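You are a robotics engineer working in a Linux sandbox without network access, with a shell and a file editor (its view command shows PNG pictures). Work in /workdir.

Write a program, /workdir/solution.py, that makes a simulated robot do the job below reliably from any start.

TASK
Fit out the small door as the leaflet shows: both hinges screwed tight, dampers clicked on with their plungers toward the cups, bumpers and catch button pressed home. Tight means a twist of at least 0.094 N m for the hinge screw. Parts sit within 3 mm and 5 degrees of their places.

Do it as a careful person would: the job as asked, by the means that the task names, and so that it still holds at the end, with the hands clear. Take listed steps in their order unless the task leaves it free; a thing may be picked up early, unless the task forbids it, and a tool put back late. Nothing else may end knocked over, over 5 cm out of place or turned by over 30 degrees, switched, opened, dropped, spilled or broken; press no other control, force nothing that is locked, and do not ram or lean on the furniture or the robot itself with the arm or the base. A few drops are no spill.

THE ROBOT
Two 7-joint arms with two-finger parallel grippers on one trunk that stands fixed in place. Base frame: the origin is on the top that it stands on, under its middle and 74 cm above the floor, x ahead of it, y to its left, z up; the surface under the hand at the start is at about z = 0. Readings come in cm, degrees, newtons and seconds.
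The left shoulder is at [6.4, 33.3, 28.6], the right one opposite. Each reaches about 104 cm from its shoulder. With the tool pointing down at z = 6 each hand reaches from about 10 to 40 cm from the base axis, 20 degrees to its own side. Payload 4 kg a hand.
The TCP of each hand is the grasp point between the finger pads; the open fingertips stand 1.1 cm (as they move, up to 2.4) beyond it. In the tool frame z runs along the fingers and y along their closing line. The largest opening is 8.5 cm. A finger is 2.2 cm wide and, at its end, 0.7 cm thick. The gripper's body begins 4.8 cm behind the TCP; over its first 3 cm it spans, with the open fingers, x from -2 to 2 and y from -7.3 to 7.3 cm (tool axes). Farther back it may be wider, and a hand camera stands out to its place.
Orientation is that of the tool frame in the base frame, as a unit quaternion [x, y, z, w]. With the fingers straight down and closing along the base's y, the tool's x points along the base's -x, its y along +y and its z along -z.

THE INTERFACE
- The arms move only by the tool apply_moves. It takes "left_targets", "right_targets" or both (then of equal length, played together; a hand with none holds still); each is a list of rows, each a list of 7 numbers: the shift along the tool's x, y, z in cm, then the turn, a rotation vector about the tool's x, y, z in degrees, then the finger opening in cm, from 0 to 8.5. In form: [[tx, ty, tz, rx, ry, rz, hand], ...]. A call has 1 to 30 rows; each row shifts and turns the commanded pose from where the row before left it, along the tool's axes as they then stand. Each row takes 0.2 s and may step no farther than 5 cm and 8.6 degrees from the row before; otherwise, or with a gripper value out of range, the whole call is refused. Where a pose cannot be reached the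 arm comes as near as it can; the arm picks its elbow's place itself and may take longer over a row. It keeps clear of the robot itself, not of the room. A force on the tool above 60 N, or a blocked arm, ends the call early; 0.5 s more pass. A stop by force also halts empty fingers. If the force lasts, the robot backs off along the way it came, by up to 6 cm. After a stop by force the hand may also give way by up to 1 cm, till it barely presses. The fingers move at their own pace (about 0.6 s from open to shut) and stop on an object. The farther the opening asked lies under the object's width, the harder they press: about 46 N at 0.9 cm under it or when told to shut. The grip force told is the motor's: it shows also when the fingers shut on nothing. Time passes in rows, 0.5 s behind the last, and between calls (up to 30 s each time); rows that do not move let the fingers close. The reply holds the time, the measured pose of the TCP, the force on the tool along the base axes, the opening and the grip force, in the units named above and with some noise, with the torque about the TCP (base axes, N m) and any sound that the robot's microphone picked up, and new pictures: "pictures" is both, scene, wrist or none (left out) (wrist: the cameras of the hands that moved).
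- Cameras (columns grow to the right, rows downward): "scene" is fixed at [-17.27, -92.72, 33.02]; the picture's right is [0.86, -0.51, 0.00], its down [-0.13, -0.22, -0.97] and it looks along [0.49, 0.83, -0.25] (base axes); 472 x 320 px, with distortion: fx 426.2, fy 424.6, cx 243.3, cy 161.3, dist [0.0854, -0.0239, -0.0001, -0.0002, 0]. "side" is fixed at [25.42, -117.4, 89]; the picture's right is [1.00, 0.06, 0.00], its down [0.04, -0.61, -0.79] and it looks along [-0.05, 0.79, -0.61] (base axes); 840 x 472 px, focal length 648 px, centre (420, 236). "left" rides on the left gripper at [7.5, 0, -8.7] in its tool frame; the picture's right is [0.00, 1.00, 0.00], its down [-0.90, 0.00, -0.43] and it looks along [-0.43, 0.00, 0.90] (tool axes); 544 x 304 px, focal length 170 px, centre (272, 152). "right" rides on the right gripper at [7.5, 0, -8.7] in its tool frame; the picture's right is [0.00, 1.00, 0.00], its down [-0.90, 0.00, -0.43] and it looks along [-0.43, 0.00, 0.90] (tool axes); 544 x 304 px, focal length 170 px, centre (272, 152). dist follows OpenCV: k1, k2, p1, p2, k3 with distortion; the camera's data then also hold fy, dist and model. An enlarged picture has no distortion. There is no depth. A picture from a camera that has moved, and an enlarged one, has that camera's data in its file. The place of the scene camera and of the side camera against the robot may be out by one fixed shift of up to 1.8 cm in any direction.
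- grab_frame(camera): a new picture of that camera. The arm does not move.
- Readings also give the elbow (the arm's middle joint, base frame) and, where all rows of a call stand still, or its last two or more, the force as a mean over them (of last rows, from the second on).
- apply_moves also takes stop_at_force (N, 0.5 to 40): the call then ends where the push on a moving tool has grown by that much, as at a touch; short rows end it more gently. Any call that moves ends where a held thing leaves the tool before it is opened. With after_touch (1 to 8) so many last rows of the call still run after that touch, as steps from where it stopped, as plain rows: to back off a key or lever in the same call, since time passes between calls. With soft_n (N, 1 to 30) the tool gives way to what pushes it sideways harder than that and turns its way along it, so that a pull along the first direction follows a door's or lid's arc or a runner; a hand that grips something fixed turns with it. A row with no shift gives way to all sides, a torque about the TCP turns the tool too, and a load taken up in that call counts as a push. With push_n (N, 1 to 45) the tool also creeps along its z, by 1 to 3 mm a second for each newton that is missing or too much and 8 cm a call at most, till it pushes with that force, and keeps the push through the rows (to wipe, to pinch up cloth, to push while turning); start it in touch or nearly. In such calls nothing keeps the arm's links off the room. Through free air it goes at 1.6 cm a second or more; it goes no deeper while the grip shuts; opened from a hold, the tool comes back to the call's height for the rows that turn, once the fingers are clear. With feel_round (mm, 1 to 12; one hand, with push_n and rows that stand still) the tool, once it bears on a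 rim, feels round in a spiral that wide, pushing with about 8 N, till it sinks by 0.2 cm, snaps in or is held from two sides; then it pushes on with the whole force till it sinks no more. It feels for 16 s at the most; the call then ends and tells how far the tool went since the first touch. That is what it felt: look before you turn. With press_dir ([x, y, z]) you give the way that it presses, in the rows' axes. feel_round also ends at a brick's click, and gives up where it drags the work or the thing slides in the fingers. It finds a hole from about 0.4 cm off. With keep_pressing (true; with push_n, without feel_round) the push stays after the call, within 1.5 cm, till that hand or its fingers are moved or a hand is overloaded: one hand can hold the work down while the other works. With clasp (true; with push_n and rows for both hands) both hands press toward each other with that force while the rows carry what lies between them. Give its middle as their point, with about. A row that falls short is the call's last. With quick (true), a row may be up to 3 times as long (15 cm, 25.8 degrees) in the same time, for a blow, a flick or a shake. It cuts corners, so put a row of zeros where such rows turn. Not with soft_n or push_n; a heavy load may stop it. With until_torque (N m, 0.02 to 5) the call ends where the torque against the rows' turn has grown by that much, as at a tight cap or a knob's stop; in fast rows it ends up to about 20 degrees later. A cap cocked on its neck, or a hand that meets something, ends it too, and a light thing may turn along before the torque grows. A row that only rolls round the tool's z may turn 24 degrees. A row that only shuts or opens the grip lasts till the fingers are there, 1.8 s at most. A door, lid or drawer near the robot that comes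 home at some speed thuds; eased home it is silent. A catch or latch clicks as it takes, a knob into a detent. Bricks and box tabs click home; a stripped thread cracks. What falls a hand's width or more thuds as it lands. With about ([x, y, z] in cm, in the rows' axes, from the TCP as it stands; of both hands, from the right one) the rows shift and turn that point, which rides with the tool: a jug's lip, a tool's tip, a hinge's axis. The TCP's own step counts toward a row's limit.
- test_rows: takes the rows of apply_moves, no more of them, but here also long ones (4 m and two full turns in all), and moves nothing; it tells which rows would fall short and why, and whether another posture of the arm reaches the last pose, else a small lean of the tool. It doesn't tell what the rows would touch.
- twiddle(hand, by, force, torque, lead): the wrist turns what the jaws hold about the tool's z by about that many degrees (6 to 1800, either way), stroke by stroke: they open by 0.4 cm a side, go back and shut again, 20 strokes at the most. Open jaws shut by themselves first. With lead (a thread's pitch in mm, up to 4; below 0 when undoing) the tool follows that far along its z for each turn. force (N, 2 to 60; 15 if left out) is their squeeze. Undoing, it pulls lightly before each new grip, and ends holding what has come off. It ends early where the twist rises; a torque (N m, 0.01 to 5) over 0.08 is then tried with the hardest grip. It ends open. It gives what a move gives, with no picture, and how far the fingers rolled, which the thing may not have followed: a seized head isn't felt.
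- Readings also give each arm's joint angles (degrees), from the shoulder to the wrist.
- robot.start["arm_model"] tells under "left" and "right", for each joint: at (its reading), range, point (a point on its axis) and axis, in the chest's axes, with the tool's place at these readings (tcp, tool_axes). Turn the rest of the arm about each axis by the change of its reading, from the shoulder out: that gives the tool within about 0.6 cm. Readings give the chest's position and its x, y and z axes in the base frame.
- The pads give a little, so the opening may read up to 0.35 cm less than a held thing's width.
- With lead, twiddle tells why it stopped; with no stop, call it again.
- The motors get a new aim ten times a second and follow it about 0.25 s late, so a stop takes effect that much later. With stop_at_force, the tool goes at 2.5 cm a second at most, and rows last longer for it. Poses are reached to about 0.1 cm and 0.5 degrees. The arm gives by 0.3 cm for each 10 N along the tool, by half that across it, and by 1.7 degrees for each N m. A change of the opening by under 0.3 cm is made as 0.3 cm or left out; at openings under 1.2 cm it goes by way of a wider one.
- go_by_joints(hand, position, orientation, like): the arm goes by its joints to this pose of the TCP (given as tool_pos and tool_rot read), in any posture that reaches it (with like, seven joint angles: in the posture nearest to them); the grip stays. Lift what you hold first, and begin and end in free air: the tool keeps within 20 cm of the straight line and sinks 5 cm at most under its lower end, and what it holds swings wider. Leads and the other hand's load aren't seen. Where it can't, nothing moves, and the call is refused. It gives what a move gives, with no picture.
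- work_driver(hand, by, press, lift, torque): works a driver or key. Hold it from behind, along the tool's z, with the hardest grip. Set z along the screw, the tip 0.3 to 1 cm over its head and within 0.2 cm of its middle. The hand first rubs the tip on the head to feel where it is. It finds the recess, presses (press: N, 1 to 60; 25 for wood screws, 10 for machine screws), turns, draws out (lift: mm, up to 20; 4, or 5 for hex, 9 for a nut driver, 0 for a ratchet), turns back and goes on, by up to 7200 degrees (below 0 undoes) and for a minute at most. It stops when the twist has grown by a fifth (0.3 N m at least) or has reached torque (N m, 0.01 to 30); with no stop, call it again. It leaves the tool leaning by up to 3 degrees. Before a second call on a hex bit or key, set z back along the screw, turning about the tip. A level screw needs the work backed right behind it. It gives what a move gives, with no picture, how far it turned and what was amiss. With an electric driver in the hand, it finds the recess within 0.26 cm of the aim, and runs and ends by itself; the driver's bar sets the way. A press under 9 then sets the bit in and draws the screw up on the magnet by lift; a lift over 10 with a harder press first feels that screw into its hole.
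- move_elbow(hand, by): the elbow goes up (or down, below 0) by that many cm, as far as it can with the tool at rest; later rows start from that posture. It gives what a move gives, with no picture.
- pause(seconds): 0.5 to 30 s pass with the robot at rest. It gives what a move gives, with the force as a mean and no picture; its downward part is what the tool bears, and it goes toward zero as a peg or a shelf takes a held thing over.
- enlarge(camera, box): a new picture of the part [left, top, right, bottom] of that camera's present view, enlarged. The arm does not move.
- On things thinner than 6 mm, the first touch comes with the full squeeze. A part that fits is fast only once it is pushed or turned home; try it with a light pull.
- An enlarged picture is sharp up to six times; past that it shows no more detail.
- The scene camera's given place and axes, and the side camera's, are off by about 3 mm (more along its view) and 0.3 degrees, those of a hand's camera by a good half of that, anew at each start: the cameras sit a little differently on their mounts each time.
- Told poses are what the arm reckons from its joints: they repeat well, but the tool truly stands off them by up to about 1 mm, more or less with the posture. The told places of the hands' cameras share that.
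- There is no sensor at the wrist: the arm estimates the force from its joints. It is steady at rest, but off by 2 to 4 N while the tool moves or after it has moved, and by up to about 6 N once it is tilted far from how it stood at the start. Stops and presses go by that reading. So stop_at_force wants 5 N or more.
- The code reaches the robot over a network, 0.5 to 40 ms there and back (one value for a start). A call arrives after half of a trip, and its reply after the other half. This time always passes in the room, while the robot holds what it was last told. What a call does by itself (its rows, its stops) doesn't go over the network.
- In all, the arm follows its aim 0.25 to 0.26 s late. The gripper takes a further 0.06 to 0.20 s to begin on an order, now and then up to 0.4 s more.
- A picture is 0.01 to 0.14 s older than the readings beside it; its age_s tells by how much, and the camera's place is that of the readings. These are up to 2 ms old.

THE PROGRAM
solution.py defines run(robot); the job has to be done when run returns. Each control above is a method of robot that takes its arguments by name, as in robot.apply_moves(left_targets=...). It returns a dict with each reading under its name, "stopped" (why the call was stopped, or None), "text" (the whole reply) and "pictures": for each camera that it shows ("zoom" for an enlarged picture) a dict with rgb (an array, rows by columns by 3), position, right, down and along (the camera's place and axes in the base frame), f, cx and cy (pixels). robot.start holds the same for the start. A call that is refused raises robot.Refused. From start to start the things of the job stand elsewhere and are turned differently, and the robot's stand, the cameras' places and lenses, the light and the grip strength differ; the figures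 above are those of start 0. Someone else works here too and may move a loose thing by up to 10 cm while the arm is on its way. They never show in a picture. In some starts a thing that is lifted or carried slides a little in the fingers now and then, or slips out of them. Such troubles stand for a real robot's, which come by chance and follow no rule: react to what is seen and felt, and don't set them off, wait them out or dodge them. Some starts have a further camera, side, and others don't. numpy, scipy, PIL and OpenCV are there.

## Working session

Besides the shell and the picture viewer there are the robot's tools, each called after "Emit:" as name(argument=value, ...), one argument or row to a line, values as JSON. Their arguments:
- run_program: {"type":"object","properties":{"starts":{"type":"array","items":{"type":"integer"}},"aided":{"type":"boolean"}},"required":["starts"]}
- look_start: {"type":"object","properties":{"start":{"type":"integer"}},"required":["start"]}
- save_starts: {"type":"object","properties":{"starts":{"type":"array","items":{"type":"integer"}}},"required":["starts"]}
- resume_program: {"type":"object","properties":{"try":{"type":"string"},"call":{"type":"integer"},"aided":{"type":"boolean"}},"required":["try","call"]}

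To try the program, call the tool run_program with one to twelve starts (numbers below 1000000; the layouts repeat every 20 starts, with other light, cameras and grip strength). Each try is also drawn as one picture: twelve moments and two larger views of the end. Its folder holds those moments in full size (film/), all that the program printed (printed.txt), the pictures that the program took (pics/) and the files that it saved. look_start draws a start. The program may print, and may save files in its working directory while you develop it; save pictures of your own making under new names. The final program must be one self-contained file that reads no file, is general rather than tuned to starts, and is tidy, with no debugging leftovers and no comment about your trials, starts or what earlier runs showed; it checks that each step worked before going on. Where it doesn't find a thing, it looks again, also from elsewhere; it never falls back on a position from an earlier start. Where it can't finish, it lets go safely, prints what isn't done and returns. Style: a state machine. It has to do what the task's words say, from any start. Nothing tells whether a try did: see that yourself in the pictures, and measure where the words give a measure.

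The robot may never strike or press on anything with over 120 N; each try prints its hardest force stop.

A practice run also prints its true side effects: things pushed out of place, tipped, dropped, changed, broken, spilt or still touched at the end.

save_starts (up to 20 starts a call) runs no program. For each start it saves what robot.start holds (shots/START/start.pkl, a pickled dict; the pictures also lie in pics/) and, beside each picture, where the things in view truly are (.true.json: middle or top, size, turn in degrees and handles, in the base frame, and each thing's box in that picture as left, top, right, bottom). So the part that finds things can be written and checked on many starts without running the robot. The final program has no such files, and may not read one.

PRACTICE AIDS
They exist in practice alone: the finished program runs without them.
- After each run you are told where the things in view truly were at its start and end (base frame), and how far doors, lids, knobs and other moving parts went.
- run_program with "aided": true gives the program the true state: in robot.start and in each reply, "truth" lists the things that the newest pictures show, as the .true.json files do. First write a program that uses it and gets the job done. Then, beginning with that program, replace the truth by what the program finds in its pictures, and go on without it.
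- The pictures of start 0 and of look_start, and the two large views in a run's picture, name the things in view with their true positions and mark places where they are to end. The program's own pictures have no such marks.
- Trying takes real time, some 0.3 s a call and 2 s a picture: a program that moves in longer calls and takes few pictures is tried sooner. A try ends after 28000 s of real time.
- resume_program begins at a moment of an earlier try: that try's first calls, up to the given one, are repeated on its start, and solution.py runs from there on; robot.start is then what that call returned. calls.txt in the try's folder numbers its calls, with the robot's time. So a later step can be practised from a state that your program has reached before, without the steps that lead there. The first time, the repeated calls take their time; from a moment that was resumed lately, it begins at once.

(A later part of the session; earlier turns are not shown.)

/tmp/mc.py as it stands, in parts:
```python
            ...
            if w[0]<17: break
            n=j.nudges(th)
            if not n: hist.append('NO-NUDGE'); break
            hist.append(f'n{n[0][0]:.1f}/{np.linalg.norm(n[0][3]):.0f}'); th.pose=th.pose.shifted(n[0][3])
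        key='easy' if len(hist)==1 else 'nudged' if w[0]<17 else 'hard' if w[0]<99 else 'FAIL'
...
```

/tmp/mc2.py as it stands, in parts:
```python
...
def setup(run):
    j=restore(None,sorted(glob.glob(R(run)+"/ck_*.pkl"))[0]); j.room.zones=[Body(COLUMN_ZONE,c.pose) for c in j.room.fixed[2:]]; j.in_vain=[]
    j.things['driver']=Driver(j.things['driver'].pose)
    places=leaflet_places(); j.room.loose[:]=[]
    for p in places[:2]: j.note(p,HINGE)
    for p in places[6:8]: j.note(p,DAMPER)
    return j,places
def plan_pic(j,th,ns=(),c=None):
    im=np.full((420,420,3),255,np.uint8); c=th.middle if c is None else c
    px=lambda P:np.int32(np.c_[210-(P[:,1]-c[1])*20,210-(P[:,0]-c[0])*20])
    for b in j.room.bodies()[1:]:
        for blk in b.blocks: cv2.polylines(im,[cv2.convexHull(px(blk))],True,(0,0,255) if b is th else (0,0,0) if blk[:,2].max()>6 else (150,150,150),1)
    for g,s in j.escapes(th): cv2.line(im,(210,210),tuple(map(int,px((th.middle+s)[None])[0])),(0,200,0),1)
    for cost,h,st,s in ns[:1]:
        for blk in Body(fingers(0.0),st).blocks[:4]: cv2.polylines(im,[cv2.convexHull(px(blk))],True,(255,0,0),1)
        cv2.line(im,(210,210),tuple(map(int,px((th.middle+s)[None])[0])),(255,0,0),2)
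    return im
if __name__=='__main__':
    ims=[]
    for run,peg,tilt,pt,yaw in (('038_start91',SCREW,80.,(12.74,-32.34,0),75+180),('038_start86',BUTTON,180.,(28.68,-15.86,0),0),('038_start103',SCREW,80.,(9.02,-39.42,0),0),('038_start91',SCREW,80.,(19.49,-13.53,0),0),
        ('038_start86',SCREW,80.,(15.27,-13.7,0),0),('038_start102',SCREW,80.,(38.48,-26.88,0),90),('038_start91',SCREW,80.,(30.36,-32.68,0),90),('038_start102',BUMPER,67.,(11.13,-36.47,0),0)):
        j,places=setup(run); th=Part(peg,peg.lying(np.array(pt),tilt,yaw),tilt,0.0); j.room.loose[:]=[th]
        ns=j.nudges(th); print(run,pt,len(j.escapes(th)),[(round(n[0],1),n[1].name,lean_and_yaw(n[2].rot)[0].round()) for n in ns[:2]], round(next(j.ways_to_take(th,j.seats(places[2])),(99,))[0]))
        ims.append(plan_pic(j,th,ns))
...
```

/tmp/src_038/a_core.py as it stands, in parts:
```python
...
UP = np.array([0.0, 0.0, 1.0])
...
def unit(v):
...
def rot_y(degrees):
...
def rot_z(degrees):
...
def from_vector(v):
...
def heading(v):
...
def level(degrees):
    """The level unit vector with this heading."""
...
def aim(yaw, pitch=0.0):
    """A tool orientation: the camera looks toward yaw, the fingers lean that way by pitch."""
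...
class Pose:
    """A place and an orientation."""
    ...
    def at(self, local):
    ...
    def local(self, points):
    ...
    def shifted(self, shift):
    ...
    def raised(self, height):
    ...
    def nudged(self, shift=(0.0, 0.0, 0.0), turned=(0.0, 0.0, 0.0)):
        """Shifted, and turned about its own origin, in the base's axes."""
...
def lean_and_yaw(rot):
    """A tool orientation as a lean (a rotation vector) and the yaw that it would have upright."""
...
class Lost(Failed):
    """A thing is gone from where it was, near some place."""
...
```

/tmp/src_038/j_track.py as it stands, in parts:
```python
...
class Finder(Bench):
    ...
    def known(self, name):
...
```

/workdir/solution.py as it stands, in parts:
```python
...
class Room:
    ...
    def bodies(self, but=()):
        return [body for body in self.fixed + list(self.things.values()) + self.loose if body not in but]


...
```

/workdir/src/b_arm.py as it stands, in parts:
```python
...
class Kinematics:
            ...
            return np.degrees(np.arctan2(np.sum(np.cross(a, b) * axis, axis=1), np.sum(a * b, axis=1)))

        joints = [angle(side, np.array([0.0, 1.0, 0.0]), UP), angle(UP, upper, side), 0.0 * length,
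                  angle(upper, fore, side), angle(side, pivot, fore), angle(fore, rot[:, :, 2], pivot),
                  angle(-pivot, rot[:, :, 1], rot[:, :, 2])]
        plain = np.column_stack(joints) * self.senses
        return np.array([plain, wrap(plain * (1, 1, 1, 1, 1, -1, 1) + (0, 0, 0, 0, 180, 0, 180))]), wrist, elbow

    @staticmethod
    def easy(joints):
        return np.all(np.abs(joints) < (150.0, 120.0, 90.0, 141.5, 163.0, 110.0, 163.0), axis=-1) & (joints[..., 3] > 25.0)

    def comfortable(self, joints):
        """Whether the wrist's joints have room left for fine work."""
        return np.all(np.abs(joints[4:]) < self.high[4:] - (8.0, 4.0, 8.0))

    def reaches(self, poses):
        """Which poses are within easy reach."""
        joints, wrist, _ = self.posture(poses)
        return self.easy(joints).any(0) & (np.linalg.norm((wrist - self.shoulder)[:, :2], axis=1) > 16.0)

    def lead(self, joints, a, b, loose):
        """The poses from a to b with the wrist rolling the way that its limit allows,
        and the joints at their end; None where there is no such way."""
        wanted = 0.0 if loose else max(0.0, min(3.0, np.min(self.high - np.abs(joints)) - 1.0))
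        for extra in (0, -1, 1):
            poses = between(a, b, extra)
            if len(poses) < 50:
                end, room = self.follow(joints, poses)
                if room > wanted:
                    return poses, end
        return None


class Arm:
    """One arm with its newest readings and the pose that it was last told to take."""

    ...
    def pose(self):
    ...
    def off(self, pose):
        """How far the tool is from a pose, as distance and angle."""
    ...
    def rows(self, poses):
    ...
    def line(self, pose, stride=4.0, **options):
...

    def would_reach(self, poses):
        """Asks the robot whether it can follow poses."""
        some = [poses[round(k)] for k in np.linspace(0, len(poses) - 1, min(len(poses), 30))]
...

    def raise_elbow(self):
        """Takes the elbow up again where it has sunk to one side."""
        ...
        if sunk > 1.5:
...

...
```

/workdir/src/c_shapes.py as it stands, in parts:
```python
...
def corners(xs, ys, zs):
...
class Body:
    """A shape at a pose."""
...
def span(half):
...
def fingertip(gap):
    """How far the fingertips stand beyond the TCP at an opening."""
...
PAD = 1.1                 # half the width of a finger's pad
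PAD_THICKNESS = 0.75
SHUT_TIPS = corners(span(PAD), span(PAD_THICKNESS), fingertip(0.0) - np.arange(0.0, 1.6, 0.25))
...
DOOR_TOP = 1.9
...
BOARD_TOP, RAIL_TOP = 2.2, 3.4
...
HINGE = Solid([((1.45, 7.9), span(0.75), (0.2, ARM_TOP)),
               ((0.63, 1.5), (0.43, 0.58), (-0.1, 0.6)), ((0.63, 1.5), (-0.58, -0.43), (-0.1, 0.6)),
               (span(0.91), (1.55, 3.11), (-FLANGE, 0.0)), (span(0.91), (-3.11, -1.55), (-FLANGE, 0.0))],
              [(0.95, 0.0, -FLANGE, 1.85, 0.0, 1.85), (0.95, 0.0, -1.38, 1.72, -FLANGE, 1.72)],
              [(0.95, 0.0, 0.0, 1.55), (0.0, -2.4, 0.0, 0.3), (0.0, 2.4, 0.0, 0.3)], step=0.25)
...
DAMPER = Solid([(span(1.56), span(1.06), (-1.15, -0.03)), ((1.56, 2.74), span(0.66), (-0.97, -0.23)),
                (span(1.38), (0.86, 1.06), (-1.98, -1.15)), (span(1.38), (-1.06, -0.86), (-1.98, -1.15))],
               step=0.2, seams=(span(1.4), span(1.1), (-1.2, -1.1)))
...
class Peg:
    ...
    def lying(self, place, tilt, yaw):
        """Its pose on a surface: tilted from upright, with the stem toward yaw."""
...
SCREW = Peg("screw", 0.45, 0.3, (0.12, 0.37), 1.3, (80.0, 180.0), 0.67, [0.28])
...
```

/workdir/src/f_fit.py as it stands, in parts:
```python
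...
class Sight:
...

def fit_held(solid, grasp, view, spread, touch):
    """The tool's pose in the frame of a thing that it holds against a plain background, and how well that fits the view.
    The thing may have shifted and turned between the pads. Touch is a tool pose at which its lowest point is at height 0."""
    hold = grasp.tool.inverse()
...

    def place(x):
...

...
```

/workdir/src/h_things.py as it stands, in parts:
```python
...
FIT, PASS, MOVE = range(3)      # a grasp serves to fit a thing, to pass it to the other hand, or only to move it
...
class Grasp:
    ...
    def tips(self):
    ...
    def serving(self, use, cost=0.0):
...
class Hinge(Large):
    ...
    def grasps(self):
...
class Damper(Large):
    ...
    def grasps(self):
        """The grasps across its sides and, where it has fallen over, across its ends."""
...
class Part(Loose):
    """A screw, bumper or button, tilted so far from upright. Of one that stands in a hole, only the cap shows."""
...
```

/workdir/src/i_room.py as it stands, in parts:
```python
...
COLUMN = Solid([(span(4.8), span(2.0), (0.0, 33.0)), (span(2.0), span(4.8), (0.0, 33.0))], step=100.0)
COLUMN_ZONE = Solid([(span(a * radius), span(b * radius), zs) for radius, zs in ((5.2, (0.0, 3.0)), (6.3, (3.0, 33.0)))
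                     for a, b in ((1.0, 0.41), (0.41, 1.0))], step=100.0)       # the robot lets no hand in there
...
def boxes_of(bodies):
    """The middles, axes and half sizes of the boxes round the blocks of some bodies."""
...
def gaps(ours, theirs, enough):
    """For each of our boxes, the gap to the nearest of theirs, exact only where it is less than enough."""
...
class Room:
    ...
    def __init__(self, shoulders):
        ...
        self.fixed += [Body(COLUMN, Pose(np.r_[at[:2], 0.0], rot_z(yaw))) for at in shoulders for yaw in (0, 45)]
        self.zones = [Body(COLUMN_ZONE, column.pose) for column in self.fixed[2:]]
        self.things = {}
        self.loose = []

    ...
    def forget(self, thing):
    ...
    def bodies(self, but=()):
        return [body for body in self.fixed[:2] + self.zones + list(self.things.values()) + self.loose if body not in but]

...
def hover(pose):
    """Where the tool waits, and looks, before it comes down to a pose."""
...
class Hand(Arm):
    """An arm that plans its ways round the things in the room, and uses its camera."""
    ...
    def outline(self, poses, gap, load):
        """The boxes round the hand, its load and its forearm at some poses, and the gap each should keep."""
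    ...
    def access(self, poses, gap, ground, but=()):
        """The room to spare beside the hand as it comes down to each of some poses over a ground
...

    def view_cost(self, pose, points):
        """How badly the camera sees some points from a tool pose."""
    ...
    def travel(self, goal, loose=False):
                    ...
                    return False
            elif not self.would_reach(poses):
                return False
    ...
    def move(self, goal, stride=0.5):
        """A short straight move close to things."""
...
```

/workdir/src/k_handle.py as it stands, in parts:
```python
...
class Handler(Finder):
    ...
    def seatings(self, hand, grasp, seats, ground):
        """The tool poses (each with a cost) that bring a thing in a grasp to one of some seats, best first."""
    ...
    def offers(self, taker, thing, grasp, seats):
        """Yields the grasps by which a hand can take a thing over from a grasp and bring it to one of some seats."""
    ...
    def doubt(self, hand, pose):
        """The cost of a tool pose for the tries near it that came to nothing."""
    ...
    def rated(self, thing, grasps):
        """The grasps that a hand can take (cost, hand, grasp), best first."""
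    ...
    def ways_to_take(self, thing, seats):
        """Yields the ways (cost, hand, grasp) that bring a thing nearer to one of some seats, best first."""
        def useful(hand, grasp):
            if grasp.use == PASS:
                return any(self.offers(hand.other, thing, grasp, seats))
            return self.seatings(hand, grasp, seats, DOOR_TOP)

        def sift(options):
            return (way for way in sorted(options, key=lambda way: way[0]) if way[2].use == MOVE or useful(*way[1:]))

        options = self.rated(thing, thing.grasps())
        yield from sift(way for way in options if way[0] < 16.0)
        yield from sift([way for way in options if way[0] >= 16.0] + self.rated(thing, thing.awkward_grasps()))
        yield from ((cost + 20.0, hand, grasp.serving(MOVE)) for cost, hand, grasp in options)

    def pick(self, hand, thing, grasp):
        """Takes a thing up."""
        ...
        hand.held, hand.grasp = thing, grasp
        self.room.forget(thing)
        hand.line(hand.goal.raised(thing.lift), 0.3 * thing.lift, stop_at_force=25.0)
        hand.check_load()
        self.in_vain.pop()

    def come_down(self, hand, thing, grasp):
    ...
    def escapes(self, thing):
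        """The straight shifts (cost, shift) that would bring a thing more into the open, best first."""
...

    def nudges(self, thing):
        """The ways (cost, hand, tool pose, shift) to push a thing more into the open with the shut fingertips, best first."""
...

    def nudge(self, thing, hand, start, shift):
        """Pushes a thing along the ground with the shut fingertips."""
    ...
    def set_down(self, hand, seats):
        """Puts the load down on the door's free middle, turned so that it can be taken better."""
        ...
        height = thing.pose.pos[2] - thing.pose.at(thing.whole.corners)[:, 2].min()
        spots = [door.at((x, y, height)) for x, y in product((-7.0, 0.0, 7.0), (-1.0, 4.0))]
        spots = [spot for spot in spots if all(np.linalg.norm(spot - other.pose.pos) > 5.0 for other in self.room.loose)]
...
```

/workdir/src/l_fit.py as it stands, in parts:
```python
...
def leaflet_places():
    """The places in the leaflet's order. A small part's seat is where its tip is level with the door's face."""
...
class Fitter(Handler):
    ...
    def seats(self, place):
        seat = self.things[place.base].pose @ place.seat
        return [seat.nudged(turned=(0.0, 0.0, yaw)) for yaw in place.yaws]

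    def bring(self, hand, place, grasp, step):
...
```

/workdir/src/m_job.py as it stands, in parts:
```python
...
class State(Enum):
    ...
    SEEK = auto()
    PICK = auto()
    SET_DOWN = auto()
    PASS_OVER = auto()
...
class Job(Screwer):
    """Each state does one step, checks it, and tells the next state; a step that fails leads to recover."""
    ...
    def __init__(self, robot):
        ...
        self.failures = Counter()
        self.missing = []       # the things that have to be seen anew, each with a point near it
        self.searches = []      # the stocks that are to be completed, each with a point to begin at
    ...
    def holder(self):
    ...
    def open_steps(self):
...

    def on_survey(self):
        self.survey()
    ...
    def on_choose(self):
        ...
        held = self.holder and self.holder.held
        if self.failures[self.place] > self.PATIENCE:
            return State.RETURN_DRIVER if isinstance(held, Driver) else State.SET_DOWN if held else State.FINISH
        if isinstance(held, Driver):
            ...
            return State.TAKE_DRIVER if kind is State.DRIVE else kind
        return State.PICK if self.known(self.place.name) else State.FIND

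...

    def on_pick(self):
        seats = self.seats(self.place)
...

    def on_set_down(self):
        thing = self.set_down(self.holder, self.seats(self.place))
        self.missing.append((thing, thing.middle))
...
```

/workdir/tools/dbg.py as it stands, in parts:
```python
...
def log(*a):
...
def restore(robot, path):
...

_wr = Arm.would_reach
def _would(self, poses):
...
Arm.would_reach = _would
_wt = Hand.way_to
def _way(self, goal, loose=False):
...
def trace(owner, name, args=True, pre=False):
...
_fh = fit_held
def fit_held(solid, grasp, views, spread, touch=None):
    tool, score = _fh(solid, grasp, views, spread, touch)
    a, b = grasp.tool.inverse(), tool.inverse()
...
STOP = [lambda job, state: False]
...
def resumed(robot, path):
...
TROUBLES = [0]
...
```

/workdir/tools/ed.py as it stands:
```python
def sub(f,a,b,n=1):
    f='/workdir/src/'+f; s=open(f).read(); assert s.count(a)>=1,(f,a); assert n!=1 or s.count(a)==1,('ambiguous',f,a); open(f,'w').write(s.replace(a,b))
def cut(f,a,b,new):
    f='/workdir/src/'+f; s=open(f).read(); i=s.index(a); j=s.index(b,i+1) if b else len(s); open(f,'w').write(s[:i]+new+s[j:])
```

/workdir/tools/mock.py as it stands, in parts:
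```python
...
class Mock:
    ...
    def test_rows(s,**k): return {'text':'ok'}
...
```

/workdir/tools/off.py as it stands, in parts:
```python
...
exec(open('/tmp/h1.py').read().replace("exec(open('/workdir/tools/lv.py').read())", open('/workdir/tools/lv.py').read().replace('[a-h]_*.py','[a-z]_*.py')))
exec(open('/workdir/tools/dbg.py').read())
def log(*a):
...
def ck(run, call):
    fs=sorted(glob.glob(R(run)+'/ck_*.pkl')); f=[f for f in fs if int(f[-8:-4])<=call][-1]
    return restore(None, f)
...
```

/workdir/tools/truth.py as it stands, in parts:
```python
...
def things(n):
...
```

View /workdir/view/a.png

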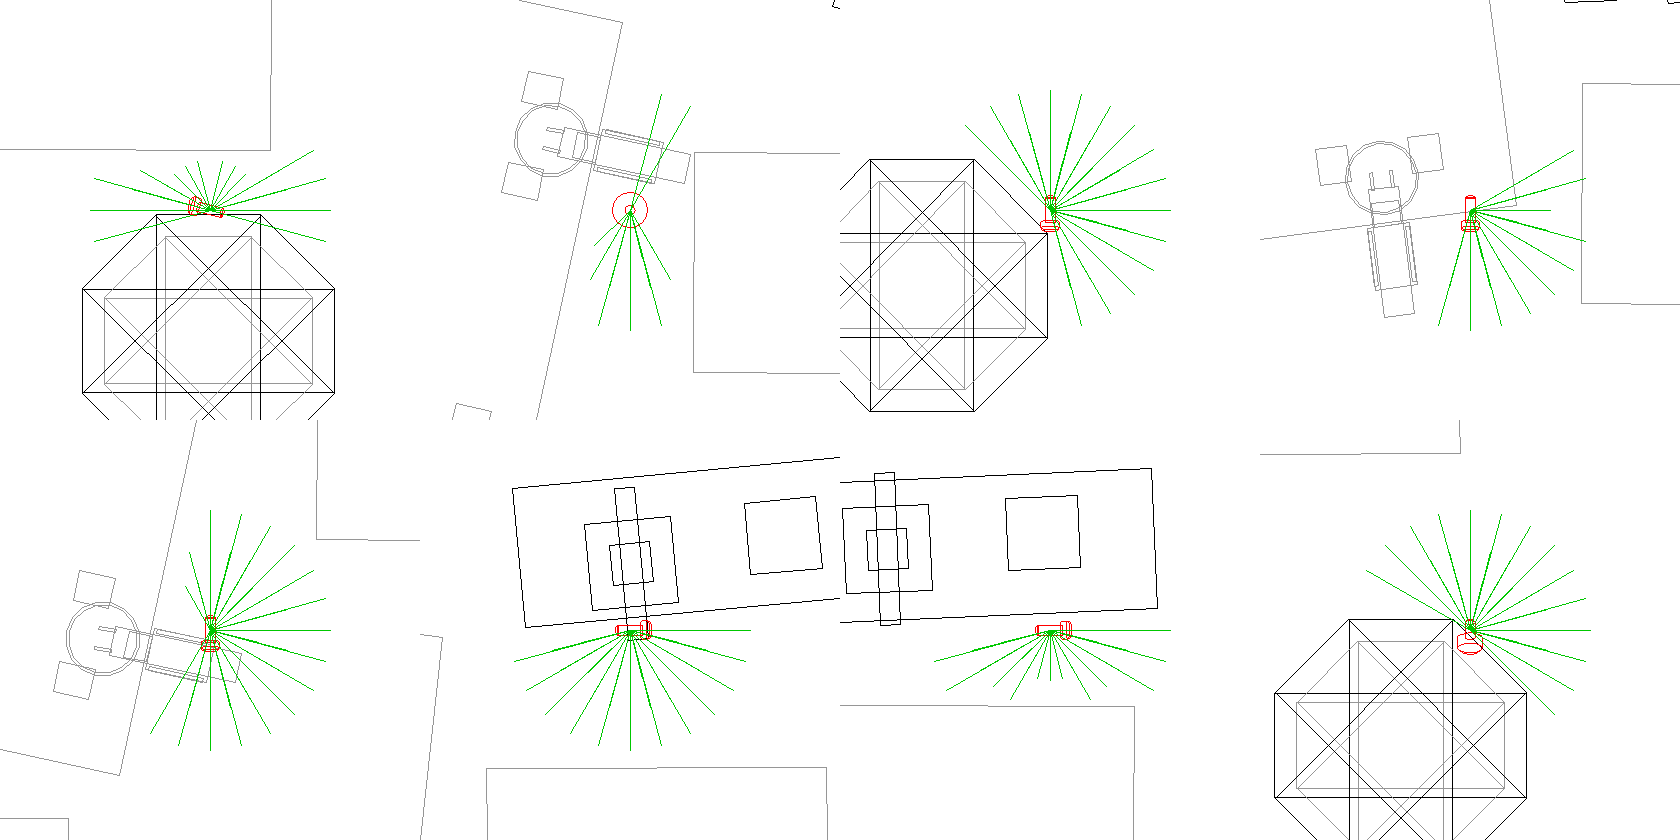

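```bash
cd /workdir; cat > /tmp/mc3.py <<'E'
exec(open('/tmp/mc2.py').read().split("if __name__")[0])
j,places=setup('038_start91'); th=Part(SCREW,SCREW.lying(np.array((30.36,-32.68,0)),80.,90),80.,0.0); j.room.loose[:]=[th]
for way_deg in (-90,-100,100):
  way=level(way_deg); side=np.cross(UP,way); outline=th.pose.at(th.solid.corners)
  for q,lean in product((90,270),(20,30,45)):
    rot=rot_y(-lean)@rot_z(way_deg)@aim(q); tips=SHUT_TIPS@rot.T; low=tips[tips[:,2]-tips[:,2].min()<outline[:,2].max()-0.4]
    back=(outline@way).min()-0.3-(low@way).max(); res=[]
    for aside in (0,-.6,.6):
        p=Pose(back*way+((th.middle-low.mean(0))@side+aside)*side+(0.2-low[:,2].min())*UP,rot)
        h=j.right; boxes,mar=h.outline([p],0.0,None); worst=[]
        for b in j.room.bodies([j.room.fixed[0]]):
            g=gaps(boxes,boxes_of([b]),4)-mar; worst.append((round(g.min(),2),int(g.argmin()),next((k for k,v in j.things.items() if v is b),type(b).__name__)))
        res.append((min(worst),[round(x.access([p],0.0,0.0)[0],1) for x in j.hands]))
    print(way_deg,q,lean,str(res).replace('np.float64',''))
E
python3 /tmp/mc3.py
```

```text
-90 90 20 [(((-1.5), 1, 'block'), [(-1.0), (-1.0)]), (((-0.9), 1, 'block'), [(-1.0), (-1.0)]), (((-2.09), 1, 'block'), [(-1.0), (-1.0)])]
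-90 90 30 [(((-4.42), 12, 'Body'), [(-1.0), (-1.0)]), (((-5.01), 12, 'Body'), [(-1.0), (-1.0)]), (((-3.82), 12, 'Body'), [(-1.0), (-1.0)])]
-90 90 45 [(((-9.66), 17, 'Body'), [(-1.0), (-1.0)]), (((-9.69), 17, 'Body'), [(-1.0), (-1.0)]), (((-9.39), 17, 'Body'), [(-1.0), (-1.0)])]
-90 270 20 [(((-3.11), 15, 'hand driver'), [(-1.0), (-1.0)]), (((-3.11), 15, 'hand driver'), [(-1.0), (-1.0)]), (((-3.11), 15, 'hand driver'), [(-1.0), (-1.0)])]
-90 270 30 [(((-4.42), 12, 'Body'), [(-1.0), (-1.0)]), (((-5.01), 12, 'Body'), [(-1.0), (-1.0)]), (((-3.82), 12, 'Body'), [(-1.0), (-1.0)])]
-90 270 45 [(((-9.66), 17, 'Body'), [(-1.0), (-1.0)]), (((-9.69), 17, 'Body'), [(-1.0), (-1.0)]), (((-9.39), 17, 'Body'), [(-1.0), (-1.0)])]
-100 90 20 [(((-2.01), 5, 'block'), [(-1.0), (-1.0)]), (((-1.43), 5, 'block'), [(-1.0), (-1.0)]), (((-2.6), 5, 'block'), [(-1.0), (-1.0)])]
-100 90 30 [(((-4.1), 12, 'Body'), [(-1.0), (-1.0)]), (((-4.45), 12, 'Body'), [(-1.0), (-1.0)]), (((-3.57), 12, 'Body'), [(-1.0), (-1.0)])]
-100 90 45 [(((-9.63), 17, 'Body'), [(-1.0), (-1.0)]), (((-9.74), 17, 'Body'), [(-1.0), (-1.0)]), (((-9.34), 17, 'Body'), [(-1.0), (-1.0)])]
-100 270 20 [(((-4.73), 15, 'hand driver'), [(-1.0), (-1.0)]), (((-4.65), 15, 'hand driver'), [(-1.0), (-1.0)]), (((-4.74), 15, 'hand driver'), [(-1.0), (-1.0)])]
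-100 270 30 [(((-4.1), 12, 'Body'), [(-1.0), (-1.0)]), (((-4.45), 12, 'Body'), [(-1.0), (-1.0)]), (((-3.57), 12, 'Body'), [(-1.0), (-1.0)])]
-100 270 45 [(((-9.63), 17, 'Body'), [(-1.0), (-1.0)]), (((-9.74), 17, 'Body'), [(-1.0), (-1.0)]), (((-9.34), 17, 'Body'), [(-1.0), (-1.0)])]
100 90 20 [(((-3.94), 15, 'hand driver'), [(-1.0), (-1.0)]), (((-4.02), 15, 'hand driver'), [(-1.0), (-1.0)]), (((-3.86), 15, 'hand driver'), [(-1.0), (-1.0)])]
100 90 30 [(((-4.29), 12, 'Body'), [(-1.0), (-1.0)]), (((-3.73), 12, 'Body'), [(-1.0), (-1.0)]), (((-4.51), 17, 'Body'), [(-1.0), (-1.0)])]
100 90 45 [(((-9.86), 17, 'Body'), [(-1.0), (-1.0)]), (((-9.84), 17, 'Body'), [(-1.0), (-1.0)]), (((-10.23), 17, 'Body'), [(-1.0), (-1.0)])]
100 270 20 [(((-1.73), 0, 'block'), [(-1.0), (-1.0)]), (((-2.33), 0, 'block'), [(-1.0), (-1.0)]), (((-1.14), 0, 'block'), [(-1.0), (-1.0)])]
100 270 30 [(((-4.29), 12, 'Body'), [(-1.0), (-1.0)]), (((-3.73), 12, 'Body'), [(-1.0), (-1.0)]), (((-4.51), 17, 'Body'), [(-1.0), (-1.0)])]
100 270 45 [(((-9.86), 17, 'Body'), [(-1.0), (-1.0)]), (((-9.84), 17, 'Body'), [(-1.0), (-1.0)]), (((-10.23), 17, 'Body'), [(-1.0), (-1.0)])]
```

```bash
cd /workdir; cat > /tmp/ed3.py <<'E'
exec(open('/workdir/tools/ed.py').read())
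cut('i_room.py','COLUMN_ZONE = ','POLE = ','')
sub('i_room.py','''        self.zones = [Body(COLUMN_ZONE, column.pose) for column in self.fixed[2:]]
''','')
sub('i_room.py','self.fixed[:2] + self.zones + list','self.fixed + list')
sub('i_room.py','''    def view_cost(''','''    def allowed(self, poses):
        """Whether the robot would let the hand take some poses; near an arm's foot it is asked."""
        for pose in poses:
            if any(np.linalg.norm((pose.pos - column.pose.pos)[:2]) < 13.0 for column in self.room.fixed[2:]):
                verdict = self.rehearse([pose])
                if "robot's body" in verdict and "no clear posture" in verdict:
                    return False
        return True

    def view_cost(''')
cut('b_arm.py','    def would_reach(','    def raise_elbow(','''    def rehearse(self, poses):
        """What the robot says when it is asked to follow poses."""
        some = [poses[round(k)] for k in np.linspace(0, len(poses) - 1, min(len(poses), 30))]
        return self.robot.test_rows(**{f"{self.name}_targets": self.rows(some)})["text"]

''')
sub('i_room.py','elif not self.would_reach(poses):','elif "short" in self.rehearse(poses):')
cut('c_shapes.py','SHUT_TIPS','\n\n\n@lru','SHUT_TIPS = corners(span(PAD), span(PAD_THICKNESS), (fingertip(0.0) - 0.7, fingertip(0.0)))')
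cut('k_handle.py','''        def useful(hand, grasp):''','''        options = self.rated(thing, thing.grasps())''','''        def useful(hand, grasp):
            if grasp.use == PASS:
                return any(self.offers(hand.other, thing, grasp, seats))
            return grasp.use == MOVE or self.seatings(hand, grasp, seats, DOOR_TOP)

        def sift(options):
            return ((cost, hand, grasp) for cost, hand, grasp in sorted(options, key=lambda way: way[0])
                    if useful(hand, grasp) and hand.allowed([thing.pose @ grasp.tool, hover(thing.pose @ grasp.tool)]))

''')
sub('k_handle.py','yield from ((cost + 20.0, hand, grasp.serving(MOVE)) for cost, hand, grasp in options)','yield from sift((cost + 20.0, hand, grasp.serving(MOVE)) for cost, hand, grasp in options)')
cut('k_handle.py','    def nudges(','    def nudge(','''    @staticmethod
    def pushes(thing, way):
        """Yields the tool poses (cost, pose) from which the shut fingertips would push a thing along a way."""
        points, side = thing.pose.at(thing.solid.points), np.cross(UP, way)
        leans = [np.zeros(3)] + [angle * level(toward) for angle in (10.0, 20.0, 30.0, 45.0) for toward in range(0, 360, 45)]
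        for quarter, lean, aside in product(range(0, 360, 90), leans, (0.0, -0.5, 0.5, -1.0, 1.0)):
            rot = rot_z(heading(way)) @ from_vector(lean) @ aim(quarter)
            tips = SHUT_TIPS @ rot.T
            pos = ((points @ way).min() - 0.4 - (tips @ way).max()) * way + (thing.ground + 0.12 - tips[:, 2].min()) * UP
            start = Pose(pos + ((points.mean(0) - tips.mean(0)) @ side + aside) * side, rot)
            met = np.all(np.abs(start.shifted(1.6 * way).local(points) - (0.0, 0.0, 1.0)) < SHUT_TIPS.max(0) - (0.1, 0.1, 1.1), axis=1)
            if met.mean() > 0.08:
                yield 0.03 * np.linalg.norm(lean) + abs(aside), start

    def nudges(self, thing):
        """Yields the ways (hand, tool pose, shift) to push a thing more into the open, the best shift first."""
        for _, shift in self.escapes(thing):
            pushes, options = list(self.pushes(thing, unit(shift))), []
            for hand in self.hands:
                spares = hand.access([start for _, start in pushes], 0.0, thing.ground)
                options += [(cost + 8.0 * max(0.0, 0.5 - spare) + self.doubt(hand, start), hand, start)
                            for (cost, start), spare in zip(pushes, spares) if spare > 0.0]
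            for cost, hand, start in sorted(options, key=lambda option: option[0])[:60]:
                path = [start.shifted(share * shift) for share in np.linspace(0.0, 1.0, 6)]
                if cost < 9.0 and hand.access(path, 0.0, thing.ground, [thing]).min() > 0.0 and hand.allowed(path + [hover(start)]):
                    yield hand, start, shift

''')
E
python3 /tmp/ed3.py; python3 - <<'E'
s=open('/workdir/tools/dbg.py').read()
i=s.index('_wr = Arm.would_reach'); k=s.index('_wt = Hand.way_to')
s=s[:i]+'''_wr = Arm.rehearse
def _would(self, poses):
    t = _wr(self, poses) if self.robot else ''
    if 'short' in t: log('  SHORT', self.goal.pos, '->', poses[-1].pos, *lean_and_yaw(poses[-1].rot), self.joints, len(poses), t[:200])
    return t
Arm.rehearse = _would
'''+s[k:]
s=s.replace('''def fit_held(solid, grasp, views, spread, touch=None):
    tool, score = _fh(solid, grasp, views, spread, touch)''','''def fit_held(solid, grasp, view, spread, touch):
    tool, score = _fh(solid, grasp, view, spread, touch); views = [view]''')
s+='''
trace(Screwer, 'tap_driver'); trace(Fitter, 'dropped_in'); trace(Handler, 'nudge', pre=True)
'''
open('/workdir/tools/dbg.py','w').write(s)
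for f in ('/tmp/mc.py','/tmp/mc2.py'):
    t=open(f).read().replace("j.room.zones=[Body(COLUMN_ZONE,c.pose) for c in j.room.fixed[2:]]; ","")
    t=t.replace("ns=j.nudges(th); print(run,pt,len(j.escapes(th)),[(round(n[0],1),n[1].name,lean_and_yaw(n[2].rot)[0].round()) for n in ns[:2]]","t0=time.process_time(); ns=list(islice(j.nudges(th),1)); print(run,pt,f'{time.process_time()-t0:.0f}s',len(j.escapes(th)),[(n[0].name,lean_and_yaw(n[1].rot)[0].round()) for n in ns[:2]]").replace("for cost,h,st,s in ns","for h,st,s in ns")
    t=t.replace("n=j.nudges(th)","n=list(islice(j.nudges(th),1))").replace("f'n{n[0][0]:.1f}/{np.linalg.norm(n[0][3]):.0f}'","f'n{np.linalg.norm(n[0][2]):.0f}'").replace("n[0][3]","n[0][2]")
    open(f,'w').write(t)
E
sed -i 's/tool,score=fit_held(solid,g,vs,/tool,score=fit_held(solid,g,vs[-1],/' /tmp/hv2.py; python3 /tmp/mc2.py
```

```text
038_start91 (12.74, -32.34, 0) 0s 15 [('left', array([-21.,  21.,   0.]))] 20
038_start86 (28.68, -15.86, 0) 7s 16 [] 14
038_start103 (9.02, -39.42, 0) 1s 40 [('right', array([ 43., -12.,   0.]))] 17
038_start91 (19.49, -13.53, 0) 6s 29 [] 99
038_start86 (15.27, -13.7, 0) 10s 40 [] 99
038_start102 (38.48, -26.88, 0) 7s 35 [] 99
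038_start91 (30.36, -32.68, 0) 4s 24 [] 99
038_start102 (11.13, -36.47, 0) 3s 42 [('right', array([39., 22., -0.]))] 26
```

View /workdir/view/a.png

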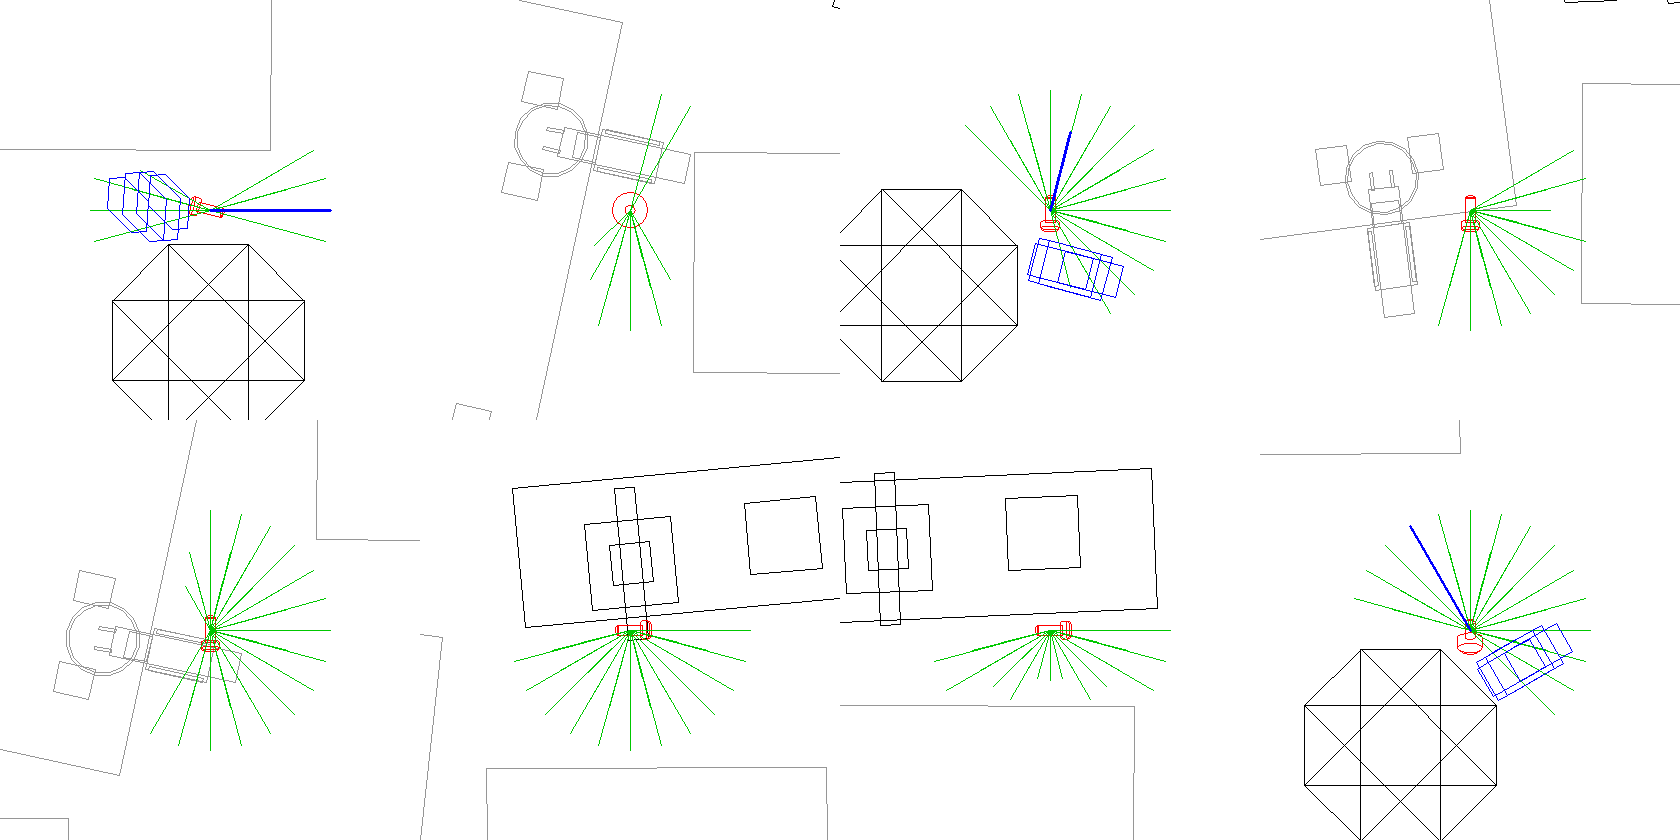

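```bash
cd /workdir; cat > /tmp/ed4.py <<'E'
exec(open('/workdir/tools/ed.py').read())
sub('l_fit.py','''        seat = self.things[place.base].pose @ place.seat
        return [seat.nudged(turned=(0.0, 0.0, yaw)) for yaw in place.yaws]
''','''        base = self.things[place.base].pose if place.base in self.things else self.seats(place.hinge)[0]
        return [(base @ place.seat).nudged(turned=(0.0, 0.0, yaw)) for yaw in place.yaws]

    def in_the_way(self, place):
        """The loose things that lie too near a place to be left there."""
        solid = place.peg.solid if place.peg else DAMPER if place.hinge else HINGE
        filled = boxes_of([Body(solid, self.seats(place)[0])])
        return [thing for thing in self.room.loose if thing.name != place.name and gaps(boxes_of([thing]), filled, 3.0).min() < 2.3]
''')
sub('k_handle.py','for x, y in product((-7.0, 0.0, 7.0), (-1.0, 4.0))]','for x, y in [(0.0, -2.0), *product((-7.0, 0.0, 7.0), (1.0, 4.0))]]')
sub('m_job.py','''    PICK = auto()
''','''    CLEAR_AWAY = auto()
    PICK = auto()
    NUDGE = auto()
''')
sub('m_job.py','''        self.missing = [] ''','''        self.clearings = Counter()
        self.nudging = None     # the thing that is to be pushed into the open, and how
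        self.missing = [] ''')
sub('m_job.py','''    def on_survey(''','''    def seats_for(self, thing):
        """The seats of the next place that a thing can go to."""
        return self.seats(next(place for kind, place in self.open_steps() if kind is State.FIT and place.name == thing.name))

    def on_survey(''')
sub('m_job.py','''        return State.PICK if self.known''','''        if self.clearings[self.place] < 3 and self.in_the_way(self.place):
            return State.CLEAR_AWAY
        return State.PICK if self.known''')
cut('m_job.py','    def on_pick(','    def on_set_down(','''    def take_one(self, things):
        """Picks up the thing that is easiest to take; one that lies too badly is first pushed into the open."""
        ways = [(*way, thing) for thing in things for way in islice(self.ways_to_take(thing, self.seats_for(thing)), 1)]
        cost, hand, grasp, thing = min(ways, key=lambda way: way[0], default=(99.0, None, None, things[0]))
        if cost > 19.0 and thing.ground != BOARD_TOP and (nudge := next(self.nudges(thing), None)):
            self.nudging = (thing, *nudge)
            return State.NUDGE
        if not ways:
            raise Lost(thing, thing.middle, "can't be grasped where it seems to be")
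        self.pick(hand, thing, grasp)
        return State.CHOOSE

    def on_clear_away(self):
        self.clearings[self.place] += 1
        return self.take_one(self.in_the_way(self.place))

    def on_pick(self):
        return self.take_one(self.known(self.place.name))

    def on_nudge(self):
        thing, _, _, shift = self.nudging
        self.missing.append((thing, thing.middle + shift))
        self.nudge(*self.nudging)
        self.failures[self.place] += 1
        return State.CHOOSE

''')
sub('m_job.py','''        self.missing.append((thing, thing.middle + shift))
        self.nudge(*self.nudging)
''','''        self.nudge(*self.nudging)
        self.missing.append((thing, thing.middle + shift))
''')
sub('m_job.py','self.set_down(self.holder, self.seats(self.place))','self.set_down(self.holder, self.seats_for(self.holder.held))')
sub('k_handle.py','''        self.room.forget(thing)
        hand.line(hand.goal.shifted(shift), 0.3, stop_at_force=8.0)
        hand.line(hand.goal.shifted(-0.3 * unit(shift)))
        hand.move(hover(hand.goal))
''','''        self.room.forget(thing)
        hand.line(hand.goal.shifted(shift), 0.3, stop_at_force=8.0)
        hand.line(hand.goal.shifted(-0.3 * unit(shift)).raised(0.1))
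        hand.line(hover(hand.goal), 0.5, stop_at_force=12.0)
''')
E
python3 /tmp/ed4.py; cat > /tmp/p4.py <<'E'
exec(open('/workdir/tools/off.py').read())
seen={}
for d in sorted(glob.glob('/workdir/runs/03[1-8]_start*')):
    n=int(d.split('start')[1]); fs=sorted(glob.glob(d+'/ck_*.pkl'))
    for f in fs[:6]:
        try: j=restore(None,f)
        except Exception as e: break
        if len(j.room.loose)>=11:
            out=[(p.label,t.name,round(gaps(boxes_of([t]),boxes_of([Body(HINGE if p.name=='hinge' else DAMPER,j.seats(p)[0])]),5).min(),1)) for p in leaflet_places() if not p.peg for t in j.room.loose]
            seen[n%20]=[o for o in out if o[2]<3.5]; break
for k in sorted(seen): print(k,str(seen[k]).replace('np.float64',''))
E
python3 /tmp/p4.py; python3 tools/undef.py
```

```text
0 []
1 []
2 []
3 []
5 []
6 [('hinge 2', 'catch button', (1.6)), ('damper 2', 'catch button', (1.5))]
7 []
11 []
14 []
undefined: []
unused: []
long lines: 9 lines 2763
```

```bash
cd /workdir; cat > /tmp/ed5.py <<'E'
exec(open('/workdir/tools/ed.py').read())
sub('m_job.py','''        return self.seats(next(place for kind, place in self.open_steps() if kind is State.FIT and place.name == thing.name))
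''','''        places = [place for kind, place in self.open_steps() if kind is State.FIT and place.name == thing.name]
        return self.seats(places[0] if places else self.place)
''')
sub('m_job.py','if self.failures[self.place] > self.PATIENCE:\n            return State.RETURN','if kind is State.FINISH or self.failures[self.place] > self.PATIENCE:\n            return State.RETURN')
E
python3 /tmp/ed5.py; grep -ln "resumed(" tools/e*.py | tail -2; cat tools/e17.py; awk '$1>=1470 && $1<=1500' runs/038_start103/ck.txt;  awk '$1>=700 && $1<=712' runs/038_start91/ck.txt; awk '$1>=640 && $1<=690' runs/038_start102/ck.txt; awk '$1>=1090 && $1<=1125' runs/038_start107/ck.txt
```

```text
def run(robot):
    job = Job(Counted(robot)); job.survey(); room = job.room
    rng = np.random.default_rng(int(abs(job.things['door'].pose.pos[0]) * 1000))
    board, door = job.things['hinge board'].pose, job.things['door'].pose
    for dy in (-4, 4):
        p = board.pos + (0, dy, 0); v = job.left.look_at(p, 35.0, 17.0, density=16.0); log('SWEEP', v.name, p); job.spot_large(v, p)
    job.robot.grab_frame(camera='left')
    true = [t for t in TRUTH if 'size' in t and ('close hinge' in t['name'] or 'damper' in t['name'])]
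    room.loose[:] = [t for t in room.loose if any(t.name in u['name'] and np.linalg.norm((t.pose.at(t.solid.middles[0]) - u['centre'])[:2]) < 2.5 for u in true)]
    log(_short(list(room.loose)[:2]), len(room.loose))
    spots = [door.at((-7, 2, 0)), door.at((7, 1, 0)), np.r_[board.pos[:2] + (-13, -3), 0], board.at((0, 0, 0))]
    order = rng.permutation(3).tolist() + [3]
    things = [room.loose[k] for k in rng.permutation(len(room.loose))]
    checkpoint(job, f'{CLOCK[0]:04d}')
    for thing, k in zip(things, order):
        try:
            _, hand, grasp = [w for w in job.rated(thing, thing.grasps()) if w[1] is job.left][0]
            job.pick(hand, thing, grasp); spot = spots[k]
            for _ in range(30):
                pose = Pose(spot + (0, 0, rng.uniform(7, 14)), aim(rng.uniform(0, 360), rng.uniform(-40, 40)) @ rot_x(rng.uniform(-30, 30)))
                if hand.kin.reaches([pose])[0] and hand.spare([pose], 4.0, hand.load)[0] > 1 and hand.travel(pose): break
            hand.grip(5.0); hand.held = hand.grasp = None; hand.rest(2.0)
            v = hand.look_at(spot, 35.0, 17.0, density=16.0); job.robot.grab_frame(camera='left')
            t = min((t for t in TRUTH if 'size' in t and thing.name in t['name'] and 'screw' not in t['name'] and 'board' not in t['name']), key=lambda t: np.linalg.norm(np.array(t['centre']) - spot))
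            c = np.array(t['centre'])
            a = job.closer(c, 24.0, 6.0, 10.0); b = job.closer(c, 24.0, 6.0, 45.0, a)
            log('DROP', thing.name, spot, v.name, a.name, b.name, c, t['yaw'], t['tilt'])
            checkpoint(job, f'{CLOCK[0]:04d}')
        except Exception as e:
            log('ERR', repr(e)); job.left.held = None
1478 1751.7 14.19 -8.45 9.45 26.02 -55.97 32.97
1498 1775.0 14.14 -8.45 9.6 26.02 -55.97 32.97
0703 881.1 26.06 55.97 33.09 12.75 -24.27 16.09
0709 891.3 26.06 55.97 33.09 26.02 -55.98 32.97
0712 893.5 26.06 55.97 33.09 26.02 -55.98 32.97
0683 757.0 20.09 -5.38 6.07 26.04 -56.04 32.99
0688 767.1 26.0 56.02 33.02 26.04 -56.03 32.99
1099 1338.5 26.01 55.96 33.01 29.66 7.64 25.2
1122 1372.8 26.01 55.96 33.01 29.12 -4.19 25.7
```

```bash
cd /workdir; cat > tools/res.py <<'E'
def run(robot):
    import glob as _g
    now = robot.start; best = (9e9, None, 0)
    for line in open('/workdir/tools/resume.txt'):
        d, more = line.split()
        for row in open(f'/workdir/runs/{d}/ck.txt'):
            v = row.split(); x = np.array(v[1:], float)
            e = np.linalg.norm(x[1:] - np.r_[now['left_tool_pos'], now['right_tool_pos']]) + 0.3 * abs(x[0] - now['t'])
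            best = min(best, (e, f'/workdir/runs/{d}/ck_{v[0]}.pkl', int(more)))
    old = resumed(robot, best[1]); log('RESUME', best)
    job = Job(old.robot); fresh = {k: v for k, v in job.__dict__.items() if k in ('steps', 'failures', 'clearings', 'begun')}
    job.__dict__.update(old.__dict__); job.__dict__.update(fresh)
    by = {p.label: p for _, p in job.steps}
    job.place = old.place and by[old.place.label]; job.begun = {by[p.label] for p in old.begun}
    n = len(job.open_steps())
    STOP[0] = lambda job, state: TROUBLES[0] >= 8 or (state is State.CHOOSE and len(job.open_steps()) <= n - best[2] and best[2] < n and not job.holder)
    job.run(State.CHOOSE)
E
printf "038_start91 1\n038_start103 1\n038_start102 2\n038_start107 3\n" > tools/resume.txt; tools/mk tools/res.py
```

```text
(no output)
```

Emit:
resume_program(
  try="038_start91",
  call=703,
)

```text
start 91: the program crashed; ended at 881 s after 0 calls; force stops 0; side effects: none; picture: runs/040_start91/film.png
truly, at the start (base frame, cm): small door middle [29.8, 0.5, 1.0], turned -83.0 degrees; soft-close hinge middle [31.7, 33.7, 2.4], turned -85.0 degrees; soft-close hinge middle [32.4, 25.3, 2.4], turned -85.0 degrees; clip-on damper middle [21.7, 32.8, 3.7], turned -85.0 degrees; clip-on damper middle [22.5, 24.4, 3.7], turned -85.0 degrees; hinge screw middle [17.8, -40.7, 0.3], turned -153.0 degrees; hinge screw middle [11.4, -40.7, 0.3], turned -147.0 degrees; hinge screw middle [14.0, -24.7, 0.3], turned 112.0 degrees; push-in bumper middle [27.4, -18.4, 0.6], turned 30.0 degrees; push-in bumper middle [20.5, -37.2, 0.6], turned 157.0 degrees; catch button middle [29.8, -23.4, 0.8], turned -174.0 degrees; cross screwdriver middle [34.7, -31.9, 10.1], turned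 -88.0 degrees; electric cross screwdriver middle [34.2, -23.4, 15.9], turned -88.0 degrees; door leaflet middle [55.1, -1.9, 13.3], turned -90.0 degrees; way bar (green end pushed in: it drives in; red: o middle [33.8, -23.4, 10.8], slid to 0.5 (shut -0.5, open 0.5); electric cross screwdriver shaft middle [34.3, -23.3, 5.5], turned to 0.0 degrees (shut 0.0, open 360.0)
truly, at the end (base frame, cm): small door middle [29.6, 0.4, 1.0], turned -83.0 degrees; soft-close hinge middle [19.2, -9.5, 2.1], turned -83.0 degrees; soft-close hinge middle [17.0, 7.2, 2.1], turned -82.0 degrees; clip-on damper middle [21.7, 32.8, 3.7], turned -85.0 degrees; clip-on damper middle [22.5, 24.4, 3.7], turned -85.0 degrees; hinge screw middle [20.8, 5.4, 2.7], turned -177.0 degrees; hinge screw middle [12.9, -31.6, 0.3], turned 175.0 degrees; push-in bumper middle [27.4, -18.4, 0.6], turned 30.0 degrees; push-in bumper middle [20.5, -37.2, 0.6], turned 157.0 degrees; catch button middle [29.8, -23.4, 0.8], turned -174.0 degrees; screw board middle [21.0, -27.5, 1.1], turned -90.0 degrees; electric cross screwdriver middle [34.2, -23.4, 15.9], turned -88.0 degrees; way bar (green end pushed in: it drives in; red: o middle [33.8, -23.4, 10.8], slid to 0.5 (shut -0.5, open 0.5); cross screwdriver middle [34.7, -31.9, 10.1], turned -88.0 degrees; electric cross screwdriver shaft middle [34.3, -23.3, 5.5], turned to 0.0 degrees (shut 0.0, open 360.0); tool block middle [34.5, -27.5, 3.5], turned -88.0 degrees
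truly, parts that move: way bar (green end pushed in: it drives in; red: o slides from -5 (shut) to 5 (open) mm: 5 at the start, 5 to 5 on the way, 5 at the end; electric cross screwdriver shaft turns from 0 (shut) to 360 (open) degrees: 0 at the start, 0 to 0 on the way, 0 at the end
Traceback (most recent call last):
  File "solution.py", line 2952, in run
    job = Job(old.robot); fresh = {k: v for k, v in job.__dict__.items() if k in ('steps', 'failures', 'clearings', 'begun')}
  File "solution.py", line 2590, in __init__
    super().__init__(robot)
    ~~~~~~~~~~~~~~~~^^^^^^^
  File "solution.py", line 2486, in __init__
    super().__init__(robot)
    ~~~~~~~~~~~~~~~~^^^^^^^
  File "solution.py", line 2282, in __init__
    super().__init__(robot)
    ~~~~~~~~~~~~~~~~^^^^^^^
  File "solution.py", line 1984, in __init__
    super().__init__(robot)
    ~~~~~~~~~~~~~~~~^^^^^^^
  File "solution.py", line 1793, in __init__
    self.left, self.right = self.hands = Hand(robot, "left"), Hand(robot, "right")
                                         ~~~~^^^^^^^^^^^^^^^
  File "solution.py", line 1579, in __init__
    self.eye = Eye(self)
               ~~~^^^^^^
  File "solution.py", line 703, in __init__
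    self.focal = arm.robot.start["pictures"][arm.name]["f"]
                 ~~~~~~~~~~~~~~~~~~~~~~~~~~~^^^^^^^^^^
KeyError: 'left'
```

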